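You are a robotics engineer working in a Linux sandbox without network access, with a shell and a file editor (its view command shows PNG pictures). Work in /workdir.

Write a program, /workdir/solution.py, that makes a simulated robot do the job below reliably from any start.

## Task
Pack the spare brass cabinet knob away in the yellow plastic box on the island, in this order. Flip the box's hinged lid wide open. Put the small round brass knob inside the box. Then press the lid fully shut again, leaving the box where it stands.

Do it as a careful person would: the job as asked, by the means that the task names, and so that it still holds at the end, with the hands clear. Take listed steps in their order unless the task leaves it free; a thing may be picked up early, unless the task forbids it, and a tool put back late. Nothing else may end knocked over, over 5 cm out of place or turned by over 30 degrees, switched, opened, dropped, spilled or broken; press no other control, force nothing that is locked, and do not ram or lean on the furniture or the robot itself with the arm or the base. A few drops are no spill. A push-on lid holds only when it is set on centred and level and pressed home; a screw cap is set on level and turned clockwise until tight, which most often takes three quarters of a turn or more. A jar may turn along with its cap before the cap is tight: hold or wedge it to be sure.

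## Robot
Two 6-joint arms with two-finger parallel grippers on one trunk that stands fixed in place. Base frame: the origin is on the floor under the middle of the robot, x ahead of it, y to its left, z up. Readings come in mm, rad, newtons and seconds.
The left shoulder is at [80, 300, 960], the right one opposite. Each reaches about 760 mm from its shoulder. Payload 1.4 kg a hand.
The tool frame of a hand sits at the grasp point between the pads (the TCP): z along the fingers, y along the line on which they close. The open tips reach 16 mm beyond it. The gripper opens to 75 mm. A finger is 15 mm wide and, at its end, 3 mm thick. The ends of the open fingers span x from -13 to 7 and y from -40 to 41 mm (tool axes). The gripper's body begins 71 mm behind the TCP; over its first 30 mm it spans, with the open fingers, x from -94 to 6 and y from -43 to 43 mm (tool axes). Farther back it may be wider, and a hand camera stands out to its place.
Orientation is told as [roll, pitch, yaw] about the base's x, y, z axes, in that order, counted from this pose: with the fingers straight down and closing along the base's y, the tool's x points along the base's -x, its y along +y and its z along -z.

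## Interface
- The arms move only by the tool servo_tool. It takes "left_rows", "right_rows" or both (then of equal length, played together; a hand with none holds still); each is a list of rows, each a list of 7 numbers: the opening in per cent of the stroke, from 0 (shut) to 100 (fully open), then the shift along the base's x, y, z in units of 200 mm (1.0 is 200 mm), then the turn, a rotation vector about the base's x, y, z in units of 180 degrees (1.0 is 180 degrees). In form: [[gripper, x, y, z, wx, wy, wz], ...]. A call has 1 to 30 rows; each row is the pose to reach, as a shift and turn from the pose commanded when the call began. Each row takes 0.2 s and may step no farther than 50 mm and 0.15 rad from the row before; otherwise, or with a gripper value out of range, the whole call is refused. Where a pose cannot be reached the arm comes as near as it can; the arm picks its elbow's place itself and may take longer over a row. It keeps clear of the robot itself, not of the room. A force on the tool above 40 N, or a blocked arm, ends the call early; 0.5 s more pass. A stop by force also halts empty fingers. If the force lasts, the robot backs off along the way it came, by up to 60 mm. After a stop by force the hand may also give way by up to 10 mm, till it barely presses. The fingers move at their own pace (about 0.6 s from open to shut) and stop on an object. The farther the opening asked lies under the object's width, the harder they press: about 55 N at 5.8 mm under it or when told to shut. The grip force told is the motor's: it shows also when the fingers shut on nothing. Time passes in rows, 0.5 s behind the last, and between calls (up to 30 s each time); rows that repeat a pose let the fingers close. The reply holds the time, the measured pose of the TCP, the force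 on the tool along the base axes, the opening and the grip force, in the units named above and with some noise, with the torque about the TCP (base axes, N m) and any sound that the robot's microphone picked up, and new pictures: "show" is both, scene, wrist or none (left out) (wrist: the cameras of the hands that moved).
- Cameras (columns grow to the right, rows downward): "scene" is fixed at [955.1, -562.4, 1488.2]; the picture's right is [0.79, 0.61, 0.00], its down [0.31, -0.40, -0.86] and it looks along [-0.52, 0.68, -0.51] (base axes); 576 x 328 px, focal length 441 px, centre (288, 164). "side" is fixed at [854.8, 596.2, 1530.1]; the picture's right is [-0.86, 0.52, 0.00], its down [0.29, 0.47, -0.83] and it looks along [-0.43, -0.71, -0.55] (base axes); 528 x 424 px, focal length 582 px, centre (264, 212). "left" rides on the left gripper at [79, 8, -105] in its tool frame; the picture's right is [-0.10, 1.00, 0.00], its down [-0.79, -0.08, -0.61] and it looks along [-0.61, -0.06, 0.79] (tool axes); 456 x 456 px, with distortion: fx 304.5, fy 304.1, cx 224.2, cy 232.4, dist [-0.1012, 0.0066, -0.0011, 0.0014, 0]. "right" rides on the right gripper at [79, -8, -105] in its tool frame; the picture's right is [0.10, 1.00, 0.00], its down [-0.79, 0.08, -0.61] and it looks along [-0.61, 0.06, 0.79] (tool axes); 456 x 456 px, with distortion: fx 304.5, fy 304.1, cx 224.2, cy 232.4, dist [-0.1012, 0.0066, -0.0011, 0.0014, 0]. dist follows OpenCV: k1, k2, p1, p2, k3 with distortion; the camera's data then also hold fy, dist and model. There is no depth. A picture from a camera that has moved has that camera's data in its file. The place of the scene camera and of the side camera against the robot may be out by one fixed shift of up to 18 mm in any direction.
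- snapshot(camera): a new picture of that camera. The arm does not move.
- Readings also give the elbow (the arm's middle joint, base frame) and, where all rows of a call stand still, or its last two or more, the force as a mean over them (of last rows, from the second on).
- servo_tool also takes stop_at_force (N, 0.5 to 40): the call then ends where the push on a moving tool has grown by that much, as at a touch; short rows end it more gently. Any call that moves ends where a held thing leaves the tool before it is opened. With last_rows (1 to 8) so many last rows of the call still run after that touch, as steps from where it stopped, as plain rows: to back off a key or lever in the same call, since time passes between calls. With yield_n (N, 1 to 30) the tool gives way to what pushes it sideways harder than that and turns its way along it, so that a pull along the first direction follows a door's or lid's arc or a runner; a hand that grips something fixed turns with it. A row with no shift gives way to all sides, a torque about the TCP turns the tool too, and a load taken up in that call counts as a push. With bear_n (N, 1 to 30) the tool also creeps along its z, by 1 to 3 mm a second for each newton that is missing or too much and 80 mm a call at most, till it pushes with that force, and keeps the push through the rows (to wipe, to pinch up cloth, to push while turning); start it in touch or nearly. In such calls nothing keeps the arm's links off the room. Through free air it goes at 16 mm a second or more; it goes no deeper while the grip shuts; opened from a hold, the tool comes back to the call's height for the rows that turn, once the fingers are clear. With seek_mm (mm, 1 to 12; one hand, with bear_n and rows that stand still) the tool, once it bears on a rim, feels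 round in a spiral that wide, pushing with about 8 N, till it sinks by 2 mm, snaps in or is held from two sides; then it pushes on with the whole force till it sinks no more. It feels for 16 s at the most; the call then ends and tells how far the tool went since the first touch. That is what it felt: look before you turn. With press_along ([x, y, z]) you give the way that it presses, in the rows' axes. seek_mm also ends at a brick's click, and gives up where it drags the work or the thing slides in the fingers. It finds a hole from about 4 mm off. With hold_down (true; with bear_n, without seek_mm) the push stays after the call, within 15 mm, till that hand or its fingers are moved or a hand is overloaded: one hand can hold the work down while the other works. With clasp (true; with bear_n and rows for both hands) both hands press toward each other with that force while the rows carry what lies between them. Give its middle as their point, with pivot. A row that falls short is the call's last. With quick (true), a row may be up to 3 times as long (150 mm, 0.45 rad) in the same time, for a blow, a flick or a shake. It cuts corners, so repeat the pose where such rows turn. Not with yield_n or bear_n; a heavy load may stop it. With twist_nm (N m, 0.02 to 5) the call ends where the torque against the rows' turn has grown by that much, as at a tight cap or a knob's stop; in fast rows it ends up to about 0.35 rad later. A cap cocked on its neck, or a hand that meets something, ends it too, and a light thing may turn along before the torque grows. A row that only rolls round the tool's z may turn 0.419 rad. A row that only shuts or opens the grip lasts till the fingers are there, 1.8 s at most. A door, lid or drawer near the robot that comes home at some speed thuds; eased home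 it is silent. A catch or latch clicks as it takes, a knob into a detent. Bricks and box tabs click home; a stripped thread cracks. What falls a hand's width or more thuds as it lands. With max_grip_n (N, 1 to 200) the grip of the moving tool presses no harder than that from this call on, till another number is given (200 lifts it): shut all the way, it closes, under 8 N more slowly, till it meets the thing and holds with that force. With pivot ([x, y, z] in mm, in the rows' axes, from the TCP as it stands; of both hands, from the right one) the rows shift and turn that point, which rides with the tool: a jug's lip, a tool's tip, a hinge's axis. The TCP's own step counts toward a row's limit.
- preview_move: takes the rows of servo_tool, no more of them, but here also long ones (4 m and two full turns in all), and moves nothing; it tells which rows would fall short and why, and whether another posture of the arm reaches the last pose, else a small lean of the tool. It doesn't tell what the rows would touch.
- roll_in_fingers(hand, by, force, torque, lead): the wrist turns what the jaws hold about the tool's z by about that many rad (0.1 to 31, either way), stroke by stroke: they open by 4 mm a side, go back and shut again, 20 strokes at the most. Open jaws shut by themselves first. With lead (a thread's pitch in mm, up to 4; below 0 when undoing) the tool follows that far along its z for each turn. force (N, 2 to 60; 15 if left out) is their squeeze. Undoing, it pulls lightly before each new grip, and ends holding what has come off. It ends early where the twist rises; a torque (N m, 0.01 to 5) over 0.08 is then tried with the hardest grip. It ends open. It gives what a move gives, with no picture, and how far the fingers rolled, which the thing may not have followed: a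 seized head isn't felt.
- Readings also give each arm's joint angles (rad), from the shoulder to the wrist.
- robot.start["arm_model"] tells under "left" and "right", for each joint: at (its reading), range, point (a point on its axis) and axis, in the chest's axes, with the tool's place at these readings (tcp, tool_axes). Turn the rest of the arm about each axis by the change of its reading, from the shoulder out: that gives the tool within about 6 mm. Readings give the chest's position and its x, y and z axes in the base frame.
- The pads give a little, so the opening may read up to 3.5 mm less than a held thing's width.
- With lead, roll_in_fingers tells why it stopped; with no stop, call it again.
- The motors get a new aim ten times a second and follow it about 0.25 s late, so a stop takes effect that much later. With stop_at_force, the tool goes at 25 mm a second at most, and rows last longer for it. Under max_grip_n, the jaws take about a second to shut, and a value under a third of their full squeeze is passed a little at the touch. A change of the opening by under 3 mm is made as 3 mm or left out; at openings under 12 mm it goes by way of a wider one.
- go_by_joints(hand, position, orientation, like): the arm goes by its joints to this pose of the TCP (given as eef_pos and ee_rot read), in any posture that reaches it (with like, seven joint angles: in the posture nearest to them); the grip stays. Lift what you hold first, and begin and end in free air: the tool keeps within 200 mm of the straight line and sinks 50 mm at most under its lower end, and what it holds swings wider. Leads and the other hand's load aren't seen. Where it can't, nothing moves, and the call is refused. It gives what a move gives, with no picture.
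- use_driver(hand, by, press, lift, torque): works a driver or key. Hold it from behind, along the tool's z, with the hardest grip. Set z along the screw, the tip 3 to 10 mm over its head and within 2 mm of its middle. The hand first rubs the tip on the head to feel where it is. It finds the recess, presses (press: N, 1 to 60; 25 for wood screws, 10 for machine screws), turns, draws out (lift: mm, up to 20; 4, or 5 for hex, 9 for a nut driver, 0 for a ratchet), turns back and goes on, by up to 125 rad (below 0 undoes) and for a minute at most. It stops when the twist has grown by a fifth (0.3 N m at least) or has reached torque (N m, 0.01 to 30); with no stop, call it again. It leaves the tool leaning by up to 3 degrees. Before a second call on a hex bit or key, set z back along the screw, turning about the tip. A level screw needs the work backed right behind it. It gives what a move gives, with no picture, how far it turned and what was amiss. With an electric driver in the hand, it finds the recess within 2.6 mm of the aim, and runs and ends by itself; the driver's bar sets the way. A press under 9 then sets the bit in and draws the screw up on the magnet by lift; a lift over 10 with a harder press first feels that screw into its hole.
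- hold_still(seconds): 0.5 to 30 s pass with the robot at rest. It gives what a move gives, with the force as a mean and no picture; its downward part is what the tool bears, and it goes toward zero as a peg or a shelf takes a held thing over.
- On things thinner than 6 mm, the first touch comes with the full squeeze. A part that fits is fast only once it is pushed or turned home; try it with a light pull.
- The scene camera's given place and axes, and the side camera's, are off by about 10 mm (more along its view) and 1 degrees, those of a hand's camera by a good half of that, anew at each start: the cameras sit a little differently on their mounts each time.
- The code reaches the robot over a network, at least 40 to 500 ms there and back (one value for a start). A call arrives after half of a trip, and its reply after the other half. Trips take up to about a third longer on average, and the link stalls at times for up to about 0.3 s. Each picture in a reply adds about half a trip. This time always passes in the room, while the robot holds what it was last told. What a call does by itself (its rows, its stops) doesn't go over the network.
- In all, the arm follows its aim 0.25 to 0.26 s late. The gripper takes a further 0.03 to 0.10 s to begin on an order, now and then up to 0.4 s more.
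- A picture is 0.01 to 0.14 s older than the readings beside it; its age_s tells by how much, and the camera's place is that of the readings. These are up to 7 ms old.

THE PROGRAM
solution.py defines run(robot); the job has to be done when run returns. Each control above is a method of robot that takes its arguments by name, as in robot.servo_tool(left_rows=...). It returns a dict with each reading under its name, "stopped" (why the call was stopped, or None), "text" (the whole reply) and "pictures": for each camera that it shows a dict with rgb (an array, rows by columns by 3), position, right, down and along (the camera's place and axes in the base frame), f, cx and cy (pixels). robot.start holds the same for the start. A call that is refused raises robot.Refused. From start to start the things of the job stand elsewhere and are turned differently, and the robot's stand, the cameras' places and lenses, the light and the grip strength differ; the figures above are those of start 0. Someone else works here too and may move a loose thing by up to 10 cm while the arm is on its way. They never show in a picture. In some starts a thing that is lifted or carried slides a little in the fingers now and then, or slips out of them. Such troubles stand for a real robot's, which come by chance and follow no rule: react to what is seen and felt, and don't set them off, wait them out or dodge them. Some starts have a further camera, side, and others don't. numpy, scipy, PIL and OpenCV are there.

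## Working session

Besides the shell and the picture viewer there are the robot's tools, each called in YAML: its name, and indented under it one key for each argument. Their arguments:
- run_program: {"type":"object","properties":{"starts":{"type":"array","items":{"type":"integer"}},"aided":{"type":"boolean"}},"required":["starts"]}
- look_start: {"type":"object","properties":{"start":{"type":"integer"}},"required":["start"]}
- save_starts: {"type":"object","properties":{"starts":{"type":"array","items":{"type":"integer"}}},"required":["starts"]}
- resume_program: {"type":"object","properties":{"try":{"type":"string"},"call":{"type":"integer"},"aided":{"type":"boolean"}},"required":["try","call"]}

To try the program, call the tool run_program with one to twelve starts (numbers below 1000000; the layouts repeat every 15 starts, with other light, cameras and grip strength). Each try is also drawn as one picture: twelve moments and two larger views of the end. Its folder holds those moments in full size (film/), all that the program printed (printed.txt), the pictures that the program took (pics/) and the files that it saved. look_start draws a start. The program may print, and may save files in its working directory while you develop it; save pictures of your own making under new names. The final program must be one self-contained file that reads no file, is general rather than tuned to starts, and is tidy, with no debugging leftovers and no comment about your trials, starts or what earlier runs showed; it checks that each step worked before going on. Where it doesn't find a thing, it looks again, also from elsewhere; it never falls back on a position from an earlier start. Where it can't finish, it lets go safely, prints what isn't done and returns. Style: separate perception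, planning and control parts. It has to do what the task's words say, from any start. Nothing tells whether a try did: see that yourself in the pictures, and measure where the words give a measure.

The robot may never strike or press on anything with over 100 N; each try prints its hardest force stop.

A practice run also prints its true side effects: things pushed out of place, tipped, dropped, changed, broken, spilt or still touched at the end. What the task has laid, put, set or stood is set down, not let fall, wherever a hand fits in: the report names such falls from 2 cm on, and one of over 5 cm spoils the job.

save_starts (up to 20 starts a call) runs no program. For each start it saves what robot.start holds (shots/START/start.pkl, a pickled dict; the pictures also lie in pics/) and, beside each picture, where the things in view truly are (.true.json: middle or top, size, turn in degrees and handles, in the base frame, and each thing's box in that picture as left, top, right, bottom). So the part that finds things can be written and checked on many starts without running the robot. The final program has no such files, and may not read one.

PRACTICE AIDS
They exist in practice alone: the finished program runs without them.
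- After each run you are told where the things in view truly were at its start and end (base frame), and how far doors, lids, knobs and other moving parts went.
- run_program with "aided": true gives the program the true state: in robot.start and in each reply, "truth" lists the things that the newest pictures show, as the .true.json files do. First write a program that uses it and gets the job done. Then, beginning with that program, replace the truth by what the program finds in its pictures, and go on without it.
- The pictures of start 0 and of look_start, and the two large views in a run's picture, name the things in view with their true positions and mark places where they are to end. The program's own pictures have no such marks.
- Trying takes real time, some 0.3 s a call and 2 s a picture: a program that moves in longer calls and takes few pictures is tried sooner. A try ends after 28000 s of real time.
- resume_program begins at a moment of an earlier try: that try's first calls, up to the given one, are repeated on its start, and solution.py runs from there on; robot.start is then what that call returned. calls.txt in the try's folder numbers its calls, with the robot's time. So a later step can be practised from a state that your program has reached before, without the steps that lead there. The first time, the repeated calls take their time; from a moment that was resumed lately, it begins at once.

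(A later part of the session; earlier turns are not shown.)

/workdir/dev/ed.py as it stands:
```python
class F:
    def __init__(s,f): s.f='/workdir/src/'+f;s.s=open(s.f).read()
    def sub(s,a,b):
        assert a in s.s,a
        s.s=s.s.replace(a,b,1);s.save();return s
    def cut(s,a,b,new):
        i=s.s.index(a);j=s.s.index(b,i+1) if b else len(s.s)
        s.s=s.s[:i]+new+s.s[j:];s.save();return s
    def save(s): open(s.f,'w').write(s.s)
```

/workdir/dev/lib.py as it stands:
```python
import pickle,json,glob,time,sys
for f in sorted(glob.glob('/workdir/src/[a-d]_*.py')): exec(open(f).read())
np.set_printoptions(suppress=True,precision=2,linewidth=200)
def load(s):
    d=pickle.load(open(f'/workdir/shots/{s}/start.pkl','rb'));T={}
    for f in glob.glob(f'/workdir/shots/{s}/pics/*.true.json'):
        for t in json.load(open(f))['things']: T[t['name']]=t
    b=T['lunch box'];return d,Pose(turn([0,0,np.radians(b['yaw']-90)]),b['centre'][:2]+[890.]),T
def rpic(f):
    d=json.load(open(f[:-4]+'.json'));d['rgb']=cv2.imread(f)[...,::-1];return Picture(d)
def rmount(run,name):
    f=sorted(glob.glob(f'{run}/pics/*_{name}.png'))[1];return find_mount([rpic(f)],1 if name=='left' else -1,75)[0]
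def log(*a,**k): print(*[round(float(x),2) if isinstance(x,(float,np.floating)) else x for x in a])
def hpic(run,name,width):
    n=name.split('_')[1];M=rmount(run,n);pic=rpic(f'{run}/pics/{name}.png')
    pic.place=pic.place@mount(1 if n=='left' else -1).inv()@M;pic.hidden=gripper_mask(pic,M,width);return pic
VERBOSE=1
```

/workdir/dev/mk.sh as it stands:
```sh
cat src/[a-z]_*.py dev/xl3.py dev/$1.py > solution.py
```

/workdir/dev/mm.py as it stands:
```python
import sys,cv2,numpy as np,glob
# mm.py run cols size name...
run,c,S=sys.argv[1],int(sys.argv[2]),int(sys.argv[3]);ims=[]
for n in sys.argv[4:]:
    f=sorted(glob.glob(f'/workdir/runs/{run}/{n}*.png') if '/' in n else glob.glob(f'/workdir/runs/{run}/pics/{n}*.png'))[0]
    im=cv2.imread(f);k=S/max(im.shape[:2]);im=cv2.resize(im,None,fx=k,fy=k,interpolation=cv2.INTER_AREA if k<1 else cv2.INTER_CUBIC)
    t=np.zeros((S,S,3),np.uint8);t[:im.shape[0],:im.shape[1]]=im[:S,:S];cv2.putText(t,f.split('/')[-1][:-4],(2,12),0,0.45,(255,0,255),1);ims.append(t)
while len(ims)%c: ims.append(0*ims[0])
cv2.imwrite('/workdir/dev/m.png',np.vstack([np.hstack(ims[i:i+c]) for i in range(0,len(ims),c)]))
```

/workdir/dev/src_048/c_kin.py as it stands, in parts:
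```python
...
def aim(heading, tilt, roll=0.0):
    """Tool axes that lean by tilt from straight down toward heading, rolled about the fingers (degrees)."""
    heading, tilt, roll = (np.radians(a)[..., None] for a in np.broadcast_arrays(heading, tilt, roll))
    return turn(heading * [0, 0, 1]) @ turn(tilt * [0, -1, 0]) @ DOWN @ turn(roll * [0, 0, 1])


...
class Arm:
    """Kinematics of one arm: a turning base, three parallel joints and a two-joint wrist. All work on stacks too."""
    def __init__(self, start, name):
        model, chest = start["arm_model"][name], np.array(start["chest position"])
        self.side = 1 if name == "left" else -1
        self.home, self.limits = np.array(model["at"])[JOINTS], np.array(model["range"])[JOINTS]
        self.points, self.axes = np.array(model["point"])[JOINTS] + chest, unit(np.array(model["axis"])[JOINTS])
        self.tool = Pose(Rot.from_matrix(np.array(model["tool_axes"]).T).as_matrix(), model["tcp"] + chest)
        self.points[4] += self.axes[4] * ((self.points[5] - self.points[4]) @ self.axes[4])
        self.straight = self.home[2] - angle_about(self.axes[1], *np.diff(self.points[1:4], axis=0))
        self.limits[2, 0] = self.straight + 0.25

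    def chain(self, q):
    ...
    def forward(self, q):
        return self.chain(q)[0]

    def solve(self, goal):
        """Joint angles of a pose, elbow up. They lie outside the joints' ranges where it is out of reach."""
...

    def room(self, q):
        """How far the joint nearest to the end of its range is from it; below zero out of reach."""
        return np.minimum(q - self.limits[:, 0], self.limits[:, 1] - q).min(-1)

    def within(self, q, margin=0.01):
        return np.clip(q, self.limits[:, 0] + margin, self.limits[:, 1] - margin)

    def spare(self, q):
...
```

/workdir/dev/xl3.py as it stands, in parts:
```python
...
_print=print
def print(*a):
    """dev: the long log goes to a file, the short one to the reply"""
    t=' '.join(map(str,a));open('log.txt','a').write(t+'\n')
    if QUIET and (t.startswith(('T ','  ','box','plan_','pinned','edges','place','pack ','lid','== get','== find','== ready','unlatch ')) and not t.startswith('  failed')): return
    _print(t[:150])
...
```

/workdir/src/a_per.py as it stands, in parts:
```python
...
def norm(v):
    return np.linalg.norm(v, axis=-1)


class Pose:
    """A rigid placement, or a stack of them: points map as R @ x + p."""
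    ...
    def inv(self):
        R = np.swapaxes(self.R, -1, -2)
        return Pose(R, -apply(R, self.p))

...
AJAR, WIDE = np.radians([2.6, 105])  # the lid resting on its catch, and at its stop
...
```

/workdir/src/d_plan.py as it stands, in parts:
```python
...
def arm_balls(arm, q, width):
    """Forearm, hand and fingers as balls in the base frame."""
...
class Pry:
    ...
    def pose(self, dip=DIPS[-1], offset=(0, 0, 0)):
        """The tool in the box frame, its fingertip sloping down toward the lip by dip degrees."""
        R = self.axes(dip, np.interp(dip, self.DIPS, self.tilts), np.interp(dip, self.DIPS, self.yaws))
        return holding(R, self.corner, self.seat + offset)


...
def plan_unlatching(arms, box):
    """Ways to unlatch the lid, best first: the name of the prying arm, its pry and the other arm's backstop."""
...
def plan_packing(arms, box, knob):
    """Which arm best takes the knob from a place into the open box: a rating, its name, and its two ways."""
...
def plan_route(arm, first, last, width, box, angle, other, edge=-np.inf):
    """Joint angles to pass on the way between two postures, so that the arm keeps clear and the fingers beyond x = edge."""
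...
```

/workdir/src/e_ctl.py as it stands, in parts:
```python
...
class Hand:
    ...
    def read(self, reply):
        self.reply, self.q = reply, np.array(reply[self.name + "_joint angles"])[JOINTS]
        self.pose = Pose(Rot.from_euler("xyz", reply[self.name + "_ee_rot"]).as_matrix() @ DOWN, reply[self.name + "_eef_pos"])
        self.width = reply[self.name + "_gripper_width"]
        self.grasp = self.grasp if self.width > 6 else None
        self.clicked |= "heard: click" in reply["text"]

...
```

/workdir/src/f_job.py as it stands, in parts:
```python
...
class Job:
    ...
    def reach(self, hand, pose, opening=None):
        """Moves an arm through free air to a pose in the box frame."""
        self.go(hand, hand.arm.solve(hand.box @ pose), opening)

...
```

run_program:
  starts: [27]
  aided: true

```text
start 27: the program ran to its end; ended at 49 s after 43 calls; force stops 0; side effects: none; picture: runs/057_start27/film.png
truly, at the start (base frame, mm): lunch box lid middle [519.0, -78.0, 957.0], turned to -0.0 degrees (shut 0.0, open 105.0); brass cabinet knob middle [451.0, -317.0, 903.0], turned 156.0 degrees; lunch box middle [519.0, -75.0, 911.0], turned 9.0 degrees; shelf edge with loose banding middle [710.0, 300.0, 899.0], turned 90.0 degrees; undrilled drawer front middle [740.0, -370.0, 899.0], turned 88.0 degrees
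truly, at the end (base frame, mm): lunch box lid middle [519.0, -78.0, 957.0], turned to -0.0 degrees (shut 0.0, open 105.0); brass cabinet knob middle [451.0, -317.0, 903.0], turned 156.0 degrees; lunch box middle [519.0, -75.0, 911.0], turned 9.0 degrees; shelf edge with loose banding middle [710.0, 300.0, 899.0], turned 90.0 degrees
truly, parts that move: lunch box lid turns from 0 (shut) to 105 (open) degrees: -0 at the start, -0 to -0 on the way, -0 at the end
0.62 0.72 1.3 [-2  2 -1 -4 -4  1] [ 8.6 -3.9  5.1] 0.08  []
0.62 0.72 1.38 [  0   5 -12   1  -4   1] [-4.6  3.2 -4.4] -0.01  []
0.62 0.72 1.45 [ 0  4 -3 42 -4 -1] [ 3.9 -2.   2. ] -0.25  []
0.62 0.72 1.52 [  2   7 -15 105  -4  -1] [-9.3  5.7 -9.1] -0.72  []
0.62 1.5 1.3 [  2   9 -21   5   1   0] [-9.3  3.7 -4.9] -0.08  []
0.62 1.5 1.38 [ -3   0 -12   3  -1   0] [-3.7  0.1 -2.4] -0.11  []
0.62 1.5 1.45 [-2 -2  4 68 -3  0] [ 7.2 -1.5  2.8] -0.43  []
0.62 1.5 1.52 [  2  -2 -17 127  -1   2] [-9.4  3.6 -9.6] -0.95  []
1.2 0.72 1.3 [ 0 -4 -1 -2 -3  6] [ 0.  -0.2 -0.4] -0.05  []
1.2 0.72 1.38 [ 0 -4 -1 -1 -4  4] [ 3.3 -2.1  0.9] -0.08  []
1.2 0.72 1.45 [ 0 -5 -1 -7 -6  3] [-4.6  2.3 -5.1] -0.06  []
1.2 0.72 1.52 [ 2 -5 -1 23 -6  3] [-1.4  1.5 -1.7] -0.15  []
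1.6 1.5 1.3 [ 0 -1 -4 -4 -4 -2] [-1.3  0.1 -1.9] -0.05  []
1.6 1.5 1.38 [-2 -1 -4 -2 -3 -2] [-3.8  0.5 -2.4] 0.0  []
1.6 1.5 1.45 [ 0 -1 -4 -6 -4 -3] [ 1.5 -1.2  0.6] 0.01  []
1.6 1.5 1.52 [ 2 -1 -4 23 -4 -3] [-1.8  1.5 -2.8] -0.2  []
```

```bash
cd /workdir && sed -n 84,104p runs/054_start27/calls.txt | tr '\n' ';'; cat dev/s14.py; cat > dev/e2.py <<'EOF'
def run(robot):
    _print(robot.start['text'][:900])
EOF
sh dev/mk.sh e2
```

```text
84 142.5 s servo_tool;85 143.8 s servo_tool;86 144.8 s go_by_joints;87 145.1 s snapshot;88 147.3 s servo_tool;89 148.3 s go_by_joints;90 149.6 s servo_tool;91 152.6 s servo_tool;92 155.2 s servo_tool;93 159.2 s servo_tool;94 160.4 s go_by_joints;95 164.5 s servo_tool;96 165.5 s go_by_joints;97 165.8 s snapshot;98 169.9 s servo_tool;99 170.3 s snapshot;100 175.7 s servo_tool;101 178.4 s servo_tool;102 178.7 s snapshot;103 182.9 s servo_tool;104 183.2 s snapshot;exec(open('/workdir/dev/lib.py').read())
np.set_printoptions(precision=1)
which=sys.argv[1]
for s in map(int,sys.argv[2:]) if sys.argv[2:] else range(15):
    d,box,T=load(s);arms={n:Arm(d,n) for n in ('left','right')};t=time.time()
    knob=box.inv()@np.array(T['brass cabinet knob']['centre'][:2]+[890.])
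    if which=='knob':
        r,n,w,w2=plan_packing(arms,box,knob);print(s,'%.2f'%r,n,w and w.note[:56],'|',w2 and w2.note[:56],'%.1f'%(time.time()-t))
        if r<0.7:
            r,n,w,w2=plan_relay(arms,box,knob,0);print('   relay %.2f'%r,n,w and w.note[:56],'|',w2 and w2.note[:56],w2 and box@w2.places[-1],'%.1f'%(time.time()-t))
    else:
        f=dict(open=plan_opening,close=plan_closing,press=plan_pressing)[which]
        W=[(f(a,box),n) for n,a in arms.items()];w,n=max(W,key=lambda x:x[0].rating if x[0] else -99)
        print(s,n,w and w.note,[x[0] and round(float(x[0].rating),1) for x in W],'%.1f'%(time.time()-t))
```

resume_program:
  try: "054_start27"
  call: 90
  aided: true

```text
start 27: the program ran to its end; ended at 150 s after 0 calls; force stops 1, the hardest at 40 N; side effects: none; picture: runs/058_start27/film.png
truly, at the start (base frame, mm): lunch box lid middle [519.0, -78.0, 957.0], turned to -0.0 degrees (shut 0.0, open 105.0); brass cabinet knob middle [451.0, -317.0, 903.0], turned 156.0 degrees; lunch box middle [519.0, -75.0, 911.0], turned 9.0 degrees; shelf edge with loose banding middle [710.0, 300.0, 899.0], turned 90.0 degrees; undrilled drawer front middle [740.0, -370.0, 899.0], turned 88.0 degrees
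truly, at the end (base frame, mm): lunch box lid middle [525.0, -73.0, 957.0], turned to -0.0 degrees (shut 0.0, open 105.0); brass cabinet knob middle [451.0, -317.0, 903.0], turned 156.0 degrees; lunch box middle [525.0, -70.0, 912.0], turned 17.0 degrees; patched filler panel middle [740.0, -20.0, 899.0], turned 92.0 degrees; undrilled drawer front middle [740.0, -370.0, 899.0], turned 88.0 degrees; cabinet bar pull middle [880.0, 0.0, 896.0], turned 90.0 degrees; scribe moulding middle [920.0, -300.0, 894.0], turned 90.0 degrees; shelf edge with loose banding middle [710.0, 300.0, 899.0], turned 90.0 degrees; cabinet bar pull middle [925.0, 0.0, 896.0], turned 93.0 degrees; cabinet bar pull middle [970.0, 0.0, 896.0], turned 96.0 degrees
truly, parts that move: lunch box lid turns from 0 (shut) to 105 (open) degrees: -0 at the start, -0 to -0 on the way, -0 at the end
t: 149.6
left_eef_pos: [472.2, -13.4, 956.5]
left_ee_rot: [-1.156, 0.002, 0.254]
left_wrist_force: [0.3, 0.4, 0.5]
left_wrist_torque: [-0.13, -0.04, -0.08]
left_gripper_width: 44.4
left_finger_force: 0.0
left_joint angles: [0.356, 0.564, 0.0, 1.717, -0.054, 0.723, 1.049]
left_elbow: [210.9, 244.1, 1183.1]
right_eef_pos: [572.4, -157.7, 934.5]
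right_ee_rot: [1.016, -0.01, -0.166]
right_wrist_force: [11.2, -1.3, -1.0]
right_wrist_torque: [0.15, -0.04, 0.02]
right_gripper_width: 74.8
right_finger_force: 0.0
right_joint angles: [-0.009, 1.157, 0.0, 0.541, 1.185, 0.578, 0.293]
right_elbow: [322.0, -302.1, 1065.9]
right joints allow a turn about the tool's z of: [1.745, -2.443]
chest position: [-0.1, -0.0, 960.1]
chest axes: [[1.0, 0.0001, -0.0001], [-0.0001, 1.0, 0.0], [0.0001, 0.0, 1.0]]
stops so far: 1, the hardest at 40 N
stopped in row 3 (right hand): the force on the tool passed its limi
```

```bash
cd /workdir && cat > dev/s15.py <<'EOF'
exec(open('/workdir/dev/lib.py').read())
np.set_printoptions(precision=2)
for s in map(int,sys.argv[1:]) if sys.argv[1:] else range(15):
    d,box,T=load(s);arms={n:Arm(d,n) for n in ('left','right')};t=time.time()
    W=plan_unlatching(arms,box)
    o=f'{s} '
    for r,n,p,b in W[:3]:
        q=arms[n].solve(box@p.pose());o+=f'| {r:.2f} {n[0]} {p.side:+d} t{p.tilts[3]:.0f},{p.tilts[-1]:.0f} y{p.yaws[3]:.0f},{p.yaws[-1]:.0f} q3 {q[2]:.2f} q4 {q[3]:.2f} '
    print(o,W and W[0][3].note[:20])
EOF
python dev/s15.py
```

```text
0 | 0.73 l +1 t49,49 y9,9 q3 1.40 q4 0.55  room 0.40 spare 36 l
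1 | 0.43 r +1 t49,49 y9,9 q3 1.45 q4 0.42  room 0.35 spare 40 l
2 | 1.02 l +1 t49,50 y9,10 q3 0.86 q4 1.43  room 0.53 spare 131 
3 | 0.77 l +1 t49,56 y9,22 q3 1.00 q4 1.43  room 0.72 spare 124 
4 | 1.15 l +1 t49,49 y9,9 q3 0.92 q4 1.35  room 0.52 spare 224 
5 | 0.93 r -1 t49,49 y9,9 q3 1.62 q4 0.39  room 0.46 spare 45 l
6 | 0.96 l +1 t49,49 y9,9 q3 1.39 q4 0.88  room 0.44 spare 39 l
7 | 0.57 l +1 t49,49 y9,9 q3 1.57 q4 0.32  room 0.48 spare 44 l
8 | 0.88 r -1 t49,55 y9,22 q3 0.85 q4 1.42  room 0.78 spare 223 
9 | 0.89 r -1 t49,49 y9,9 q3 1.89 q4 0.10 | 0.50 r +1 t49,49 y9,9 q3 1.91 q4 0.08  room 0.38 spare 41 l
10 | 0.45 r +1 t49,49 y9,9 q3 1.64 q4 0.26  room 0.30 spare 35 l
11 | 0.41 l +1 t52,62 y12,22 q3 0.66 q4 1.11  room 0.78 spare 155 
12 | 0.76 r -1 t49,58 y9,21 q3 0.74 q4 1.41  room 0.90 spare 156 
13 | 0.46 l +1 t49,49 y9,9 q3 1.87 q4 0.12  room 0.19 spare 25 l
14 | 1.00 r -1 t49,49 y9,9 q3 1.19 q4 0.38 | 0.79 r +1 t49,46 y9,9 q3 1.24 q4 0.37  room 0.20 spare 53 l
```

```bash
cd /workdir && ls runs/055_start27/pics/*.png | xargs -n1 basename | tr '\n' ' '; grep snapshot runs/055_start27/calls.txt | tr '\n' ';' | sed 's/ s snapshot//g'
```

```text
000_left.png 000_right.png 000_scene.png 000_side.png 002_left.png 003_right.png 004_scene.png 006_right.png 009_scene.png 011_right.png 014_right.png 018_scene.png 020_right.png 023_right.png 027_left.png 038_right.png 045_right.png 053_right.png 060_right.png 068_right.png 075_right.png 082_right.png 089_right.png 096_right.png 103_right.png 109_right.png 114_right.png 120_right.png 127_right.png 129_right.png 132_right.png 134_right.png 136_right.png 140_right.png 142_right.png 147_right.png 156_right.png 159_left.png 167_right.png 170_scene.png 172_right.png 174_right.png 181_right.png 2 2.4;3 4.0;4 5.7;6 9.2;8 12.9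;10 15.8;12 21.4;15 28.3;17 32.1;19 40.5;22 49.7;30 66.6;36 76.3;42 84.7;48 93.4;54 101.8;60 110.4;66 119.1;72 127.8;78 136.2;84 144.7;89 159.8;93 170.1;98 177.7;103 196.8;105 202.0;107 210.3;109 214.5;111 217.5;114 221.7;116 223.8;120 235.9;128 248.3;131 258.0;137 279.6;140 286.6;142 290.3;144 296.4;150 313.0;
```

```bash
cd /workdir && python dev/mm.py 055_start27 3 400 109 114 167 172 174 181
```

```text
(no output)
```

View /workdir/dev/m.png

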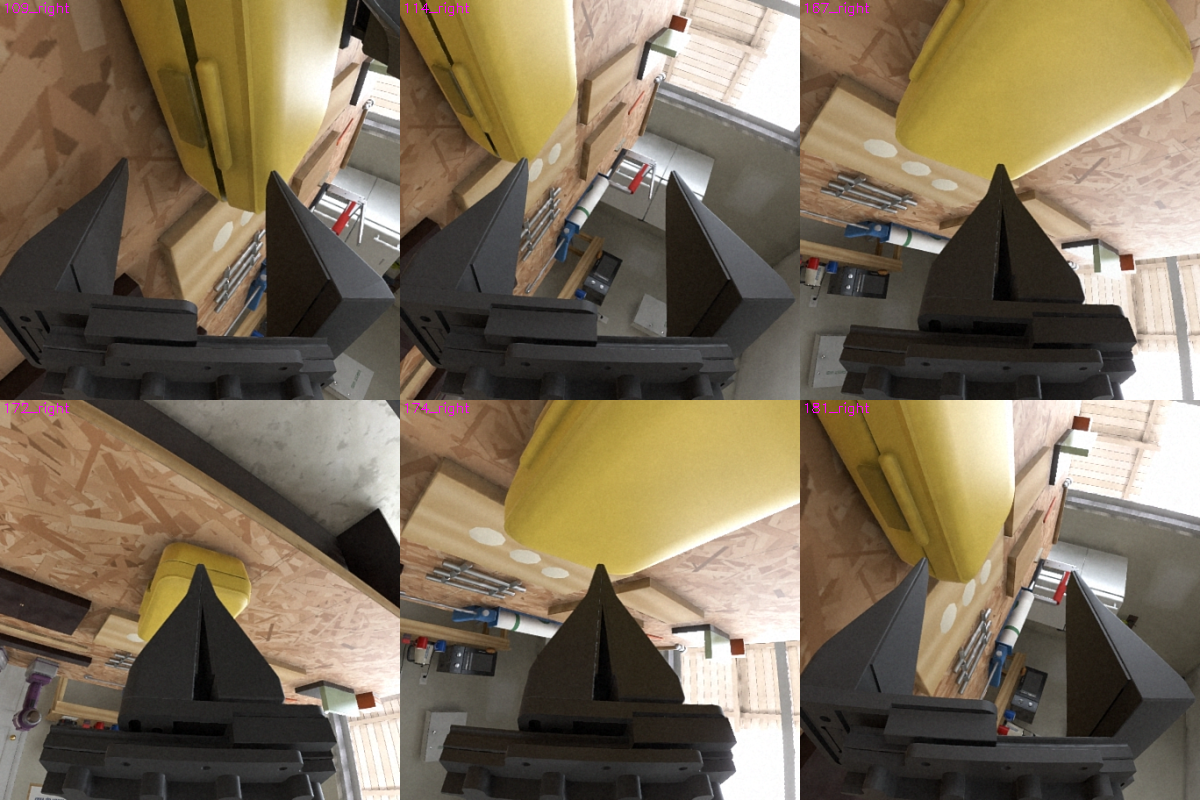

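```bash
cd /workdir && cp -r src dev/src_058 && python - <<'EOF'
exec(open('/workdir/dev/ed.py').read())
k=F('c_kin.py')
k.sub('''    def room(self, q):
        """How far the joint nearest to the end of its range is from it; below zero out of reach."""
        return np.minimum(q - self.limits[:, 0], self.limits[:, 1] - q).min(-1)

    def within(self, q, margin=0.01):
        return np.clip(q, self.limits[:, 0] + margin, self.limits[:, 1] - margin)
''','''    def highest(self, q):
        """The upper ends of the ranges. The wrist meets its stop sooner as the elbow straightens."""
        return self.limits[:, 1] - np.eye(6)[3] * (self.wrist_loss + 0.07 / np.maximum(q[..., 2:3] - self.straight, 0.2))

    def room(self, q):
        """How far the joint nearest to the end of its range is from it; below zero out of reach."""
        return np.minimum(q - self.limits[:, 0], self.highest(q) - q).min(-1)

    def within(self, q, margin=0.01):
        return np.clip(q, self.limits[:, 0] + margin, self.limits[:, 1] - margin)

    def well_within(self, q):
        return self.within(np.minimum(q, self.highest(q)))
''')
k.sub('''        self.limits[2, 0] = self.straight + 0.25
''','''        self.limits[2, 0], self.limits[3, 1], self.wrist_loss = self.straight + 0.25, self.limits[3, 1] - 0.03, 0.0
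''')
EOF
python dev/s15.py; for w in open close press; do python dev/s14.py $w | cut -c1-62,110-; done
cat > dev/s16.py <<'EOF'
exec(open('/workdir/dev/lib.py').read())
np.set_printoptions(precision=0)
EDGE={}
for s in map(int,sys.argv[1:]) if sys.argv[1:] else range(15):
    d,box,T=load(s);arms={n:Arm(d,n) for n in ('left','right')};t=time.time()
    K=np.array(T['brass cabinet knob']['centre'][:2]+[890.]);knob=box.inv()@K
    r,n,w,w2=plan_packing(arms,box,knob)
    if not n: print(s,'none',knob);continue
    a=arms[n];o=arms['left' if n=='right' else 'right'];rest=o.solve(Pose(aim(12*o.side,15),[335,355*o.side,1030]))
    q0,q1=a.solve(box@w.poses[0]),a.solve(box@w2.poses[0])
    R=[q0]+plan_route(a,q0,q1,16,box,WIDE,arm_balls(o,rest,75),390)
    P=a.forward(np.vstack([np.linspace(u,v,12) for u,v in zip(R,R[1:])]))@w.point
    print(s,'%.2f'%r,n,'knob',K[:2],'in box frame',knob[:2],'vias',len(R)-2,'top %.0f minx %.0f len %.0f'%(P[:,2].max()-890,P[:,0].min(),norm(np.diff(P,axis=0)).sum()))
EOF
python dev/s16.py
```

```text
0 | 0.73 l +1 t49,49 y9,9 q3 1.40 q4 0.55  room 0.40 spare 36 l
1 | 0.43 r +1 t49,49 y9,9 q3 1.45 q4 0.42  room 0.35 spare 40 l
2 | 1.00 l +1 t49,54 y9,12 q3 0.99 q4 1.32  room 0.53 spare 131 
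3 | 0.53 l +1 t48,58 y10,26 q3 1.12 q4 1.31  room 0.72 spare 124 
4 | 1.14 l +1 t49,50 y9,9 q3 0.96 q4 1.32  room 0.52 spare 224 
5 | 0.93 r -1 t49,49 y9,9 q3 1.62 q4 0.39  room 0.46 spare 45 l
6 | 0.96 l +1 t49,49 y9,9 q3 1.39 q4 0.88  room 0.44 spare 39 l
7 | 0.57 l +1 t49,49 y9,9 q3 1.57 q4 0.32  room 0.48 spare 44 l
8 | 0.69 r -1 t49,56 y10,26 q3 0.99 q4 1.28  room 0.78 spare 223 
9 | 0.89 r -1 t49,49 y9,9 q3 1.89 q4 0.10 | 0.50 r +1 t49,49 y9,9 q3 1.91 q4 0.08  room 0.38 spare 41 l
10 | 0.45 r +1 t49,49 y9,9 q3 1.64 q4 0.26  room 0.30 spare 35 l
11 | 0.40 l +1 t52,62 y12,22 q3 0.66 q4 1.11  room 0.78 spare 155 
12 | 0.58 r -1 t49,61 y10,22 q3 0.91 q4 1.27  room 0.90 spare 156 
13 | 0.46 l +1 t49,49 y9,9 q3 1.87 q4 0.12  room 0.19 spare 25 l
14 | 0.98 r -1 t49,49 y9,9 q3 1.19 q4 0.38 | 0.79 r +1 t49,46 y9,9 q3 1.24 q4 0.37  room 0.40 spare 83 l
0 left r 1.97 room 0.20 spare 30 clear 38 low 45 tilt 68 z [-00.   148. ] [2.0, None] 0.0
1 left r 2.20 room 0.45 spare 64 clear 39 low 48 tilt 66 z [-00.   148. ] [2.2, 1.6] 0.0
2 left r 2.01 room 0.37 spare 38 clear 39 low 45 tilt 68 z [-00.   148. ] [2.0, None] 0.0
3 left r 1.90 room 0.24 spare 45 clear 38 low 48 tilt 66 z [-00.   148. ] [1.9, None] 0.0
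4 left r 2.01 room 0.39 spare 39 clear 39 low 45 tilt 68 z [-00.   148. ] [2.0, None] 0.0
5 right r 2.19 room 0.20 spare 34 clear 39 low 48 tilt 66 z [- 0.   148. ] [0.8, 2.2] 0.0
6 left r 2.08 room 0.48 spare 39 clear 39 low 45 tilt 68 z [-00.   148. ] [2.1, None] 0.0
7 left r 1.67 room 0.26 spare 17 clear 39 low 43 tilt 70 z [-00.   148. ] [1.7, 0.3] 0.0
8 right r 1.90 room 0.39 spare 43 clear 38 low 48 tilt 66 z [- 0.   148. ] [None, 1.9] 0.0
9 right r 1.96 room 0.45 spare 31 clear 39 low 43 tilt 70 z [- 0.   148. ] [1.8, 2.0] 0.0
10 left r 2.07 room 0.43 spare 34 clear 39 low 45 tilt 68 z [- 0.   148. ] [2.1, 1.7] 0.0
11 left r 1.56 room 0.53 spare 38 clear 37 low 45 tilt 68 z [- 0.   148. ] [1.6, None] 0.0
12 right r 1.86 room 0.37 spare 40 clear 39 low 45 tilt 68 z [  0.   148. ] [None, 1.9] 0.0
13 left r 2.00 room 0.47 spare 33 clear 39 low 42 tilt 70 z [- 0.   148. ] [2.0, 1.0] 0.0
14 left r 1.98 room 0.39 spare 75 clear 39 low 48 tilt 66 z [- 0.   148. ] [2.0, None] 0.0
0 right r 1.72 room 0.44 spare 51 clear 15 low 27 tilt 80 z [ 135.8] [None, 1.7] 1.0
1 left r 1.28 room 0.22 spare 110 clear 10 low 66 tilt 90 z [-157.7] [1.3, None] 1.5
2 right r 2.04 room 0.59 spare 144 clear 20 low 61 tilt 80 z [ 143.7] [1.5, 2.0] 0.9
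3 right r 2.04 room 0.93 spare 118 clear 20 low 85 tilt 70 z [ 143.7] [1.8, 2.0] 0.9
4 right r 2.04 room 0.36 spare 271 clear 21 low 73 tilt 80 z [0.  143.7] [1.4, 2.0] 1.0
5 left r 1.94 room 0.21 spare 45 clear 17 low 33 tilt 80 z [ 0  143.7] [1.9, None] 1.3
6 right r 2.04 room 0.21 spare 65 clear 20 low 36 tilt 80 z [ 143.7] [1.3, 2.0] 1.3
7 right r 1.32 room 0.41 spare 33 clear 9 low 16 tilt 90 z [ 051.5] [None, 1.3] 0.8
8 left r 2.04 room 0.51 spare 209 clear 22 low 88 tilt 70 z [ .  143.7] [2.0, 1.8] 0.9
9 left r 1.58 room 0.19 spare 36 clear 13 low 27 tilt 80 z [ 0  135.8] [1.6, None] 1.1
10 left r 1.07 room 0.17 spare 23 clear 8 low 23 tilt 80 z [ 0  135.8] [1.1, None] 1.0
11 right r 2.04 room 0.25 spare 73 clear 20 low 104 tilt 60 z  0.  143.7] [1.5, 2.0] 0.8
12 left r 2.04 room 0.66 spare 118 clear 22 low 85 tilt 70 z [0.  143.7] [2.0, 1.8] 0.9
13 right r 1.34 room 0.52 spare 37 clear 11 low 19 tilt 90 z [2.  157.7] [None, 1.3] 1.1
14 left r 1.68 room 0.35 spare 44 clear 11 low 88 tilt 70 z [ .  143.7] [1.7, None] 0.7
0 left r 0.99 room 0.48 spare 34 clear 14 low 89 tilt 40 z [-0.] [1.0, 0.2] 0.0
1 left r 1.50 room 0.21 spare 47 clear 15 low 119 tilt 20 z [-5.] [1.5, 0.9] 0.1
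2 left r 1.37 room 0.28 spare 35 clear 15 low 112 tilt 30 z [  [1.4, 0.6] 0.1
3 left r 1.48 room 0.21 spare 39 clear 16 low 123 tilt 25 z [-5.] [1.5, 0.3] 0.0
4 left r 1.34 room 0.34 spare 38 clear 15 low 112 tilt 30 z [-5.] [1.3, 1.3] 0.1
5 right r 1.08 room 0.49 spare 37 clear 13 low 77 tilt 45 z [-5.] [0.9, 1.1] 0.1
6 left r 1.34 room 0.34 spare 38 clear 15 low 112 tilt 30 z [-5.] [1.3, 0.7] 0.1
7 left r 0.93 room 0.51 spare 37 clear 13 low 77 tilt 45 z [-0.] [0.9, 0.0] 0.0
8 right r 1.36 room 0.28 spare 35 clear 15 low 112 tilt 30 z [75.] [1.1, 1.4] 0.1
9 left r 1.10 room 0.47 spare 34 clear 14 low 89 tilt 40 z [ 0.] [1.1, 1.1] 0.1
10 left r 1.34 room 0.34 spare 38 clear 15 low 112 tilt 30 z [75.] [1.3, 0.9] 0.1
11 right r 1.07 room 0.49 spare 35 clear 14 low 89 tilt 40 z [] [0.9, 1.1] 0.0
12 right r 1.25 room 0.39 spare 38 clear 15 low 101 tilt 35 z  75.] [0.6, 1.2] 0.0
13 left r 1.07 room 0.53 spare 39 clear 14 low 89 tilt 40 z [-5.] [1.1, 0.5] 0.0
14 left r 1.51 room 0.20 spare 48 clear 16 low 123 tilt 25 z [75.] [1.5, 0.4] 0.1
0 0.16 right knob [683. -89.] in box frame [-184.   36.] vias 2 top 230 minx 524 len 528
1 1.69 right knob [ 563. -275.] in box frame [ 82. 401.] vias 1 top 103 minx 446 len 443
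2 1.86 right knob [ 580. -242.] in box frame [-334.  -58.] vias 2 top 230 minx 390 len 605
3 1.43 left knob [ 545. -100.] in box frame [-237.  -81.] vias 2 top 230 minx 422 len 489
4 1.91 right knob [ 570. -206.] in box frame [-151. -159.] vias 2 top 235 minx 429 len 604
5 1.87 right knob [ 534. -195.] in box frame [173. 106.] vias 1 top 110 minx 534 len 262
6 1.88 right knob [ 486. -128.] in box frame [-176.   84.] vias 2 top 230 minx 391 len 510
7 0.62 right knob [ 512. -326.] in box frame [-175.  391.] vias 1 top 92 minx 512 len 446
8 2.09 right knob [ 513. -233.] in box frame [231. -26.] vias 1 top 83 minx 443 len 259
9 1.69 left knob [ 437. -201.] in box frame [213. 127.] vias 1 top 110 minx 437 len 306
10 1.95 left knob [486. -77.] in box frame [ 98. 130.] vias 1 top 110 minx 486 len 221
11 1.92 right knob [ 567. -279.] in box frame [-191. -104.] vias 2 top 242 minx 375 len 636
12 1.84 right knob [ 451. -317.] in box frame [ 228. -105.] vias 1 top 79 minx 451 len 276
13 1.00 right knob [652. -89.] in box frame [-132.  125.] vias 2 top 105 minx 517 len 306
14 2.02 left knob [486. -21.] in box frame [213. 113.] vias 1 top 79 minx 452 len 276
```

```bash
cd /workdir && grep -n -B6 -A8 "held thing left" runs/047_start6/printed.txt | cut -c1-150; ls runs | awk -F_ '$1>=44' | tr '\n' ' '
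```

```text
23-  knob fit 0.44 0.44 [ 485.9 -133.2  895.2] 0.99 37.61
24-  at knob 7.4 [-0.1  7.  -2. ]  |box -5,6,0 1d lid 105.0
25-  knob fit 0.44 0.44 [ 486.  -131.7  895.8] 0.99 34.99
26-  at knob 1.54 [-1.2 -1.9  0.6]  |box -5,6,0 1d lid 105.0
27-  grip 15.4  |box -5,6,0 1d lid 105.0
28-place r 1.90 room 0.49 spare 35 clear 23 low 54 tilt 36 z [ 0.2 -0.5 -0.8] y [ 0.9  0.4 -0. ] at [ 0. 28.  3.]
29:pack_knob: stopped in row 7 (right hand): the held thing left the tool; the commanded pose is now the measured one
30-  failed  |box -5,6,0 1d knob 386,-46,903 t0 lid 105.0
31-box [510.2  68.4 890. ] 105.1 1.0 1.83
32-knob [(0.37, array([394., -66., 890.])), (0.14, array([692., 556., 890.]))]
33-pack left r 2.95 room 0.44 spare 42 clear 23 low 42 tilt 41 z [-0.1 -0.7 -0.8] y [ 1.  -0.1  0. ] at [-99.5 147.2   0. ]
34-  fit l 0.64 240 [-0.9 -1.2  4.3] [ 0.2  2.9 -1.1] 105.0
35-  knob fit 0.35 0.35 [379.8 -52.8 894.8] 1.0 28.11
36-  knob fit 0.33 0.33 [380.2 -51.9 896.9] 1.0 30.83
37-  knob fit 0.31 0.31 [380.6 -52.1 894.7] 0.99 35.08
044_start0 045_start1 045_start10 045_start13 045_start2 046_start1 046_start10 046_start11 046_start14 046_start5 046_start7 047_start1 047_start6 047_start8 048_start0 048_start1 048_start3 048_start4 049_start17 049_start20 049_start22 049_start24 049_start25 049_start26 050_start24 051_start24 052_start16 052_start20 052_start24 052_start25 053_start20 054_start20 054_start24 054_start26 054_start27 054_start28 054_start29 055_start27 056_start27 057_start27 058_start27 
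```

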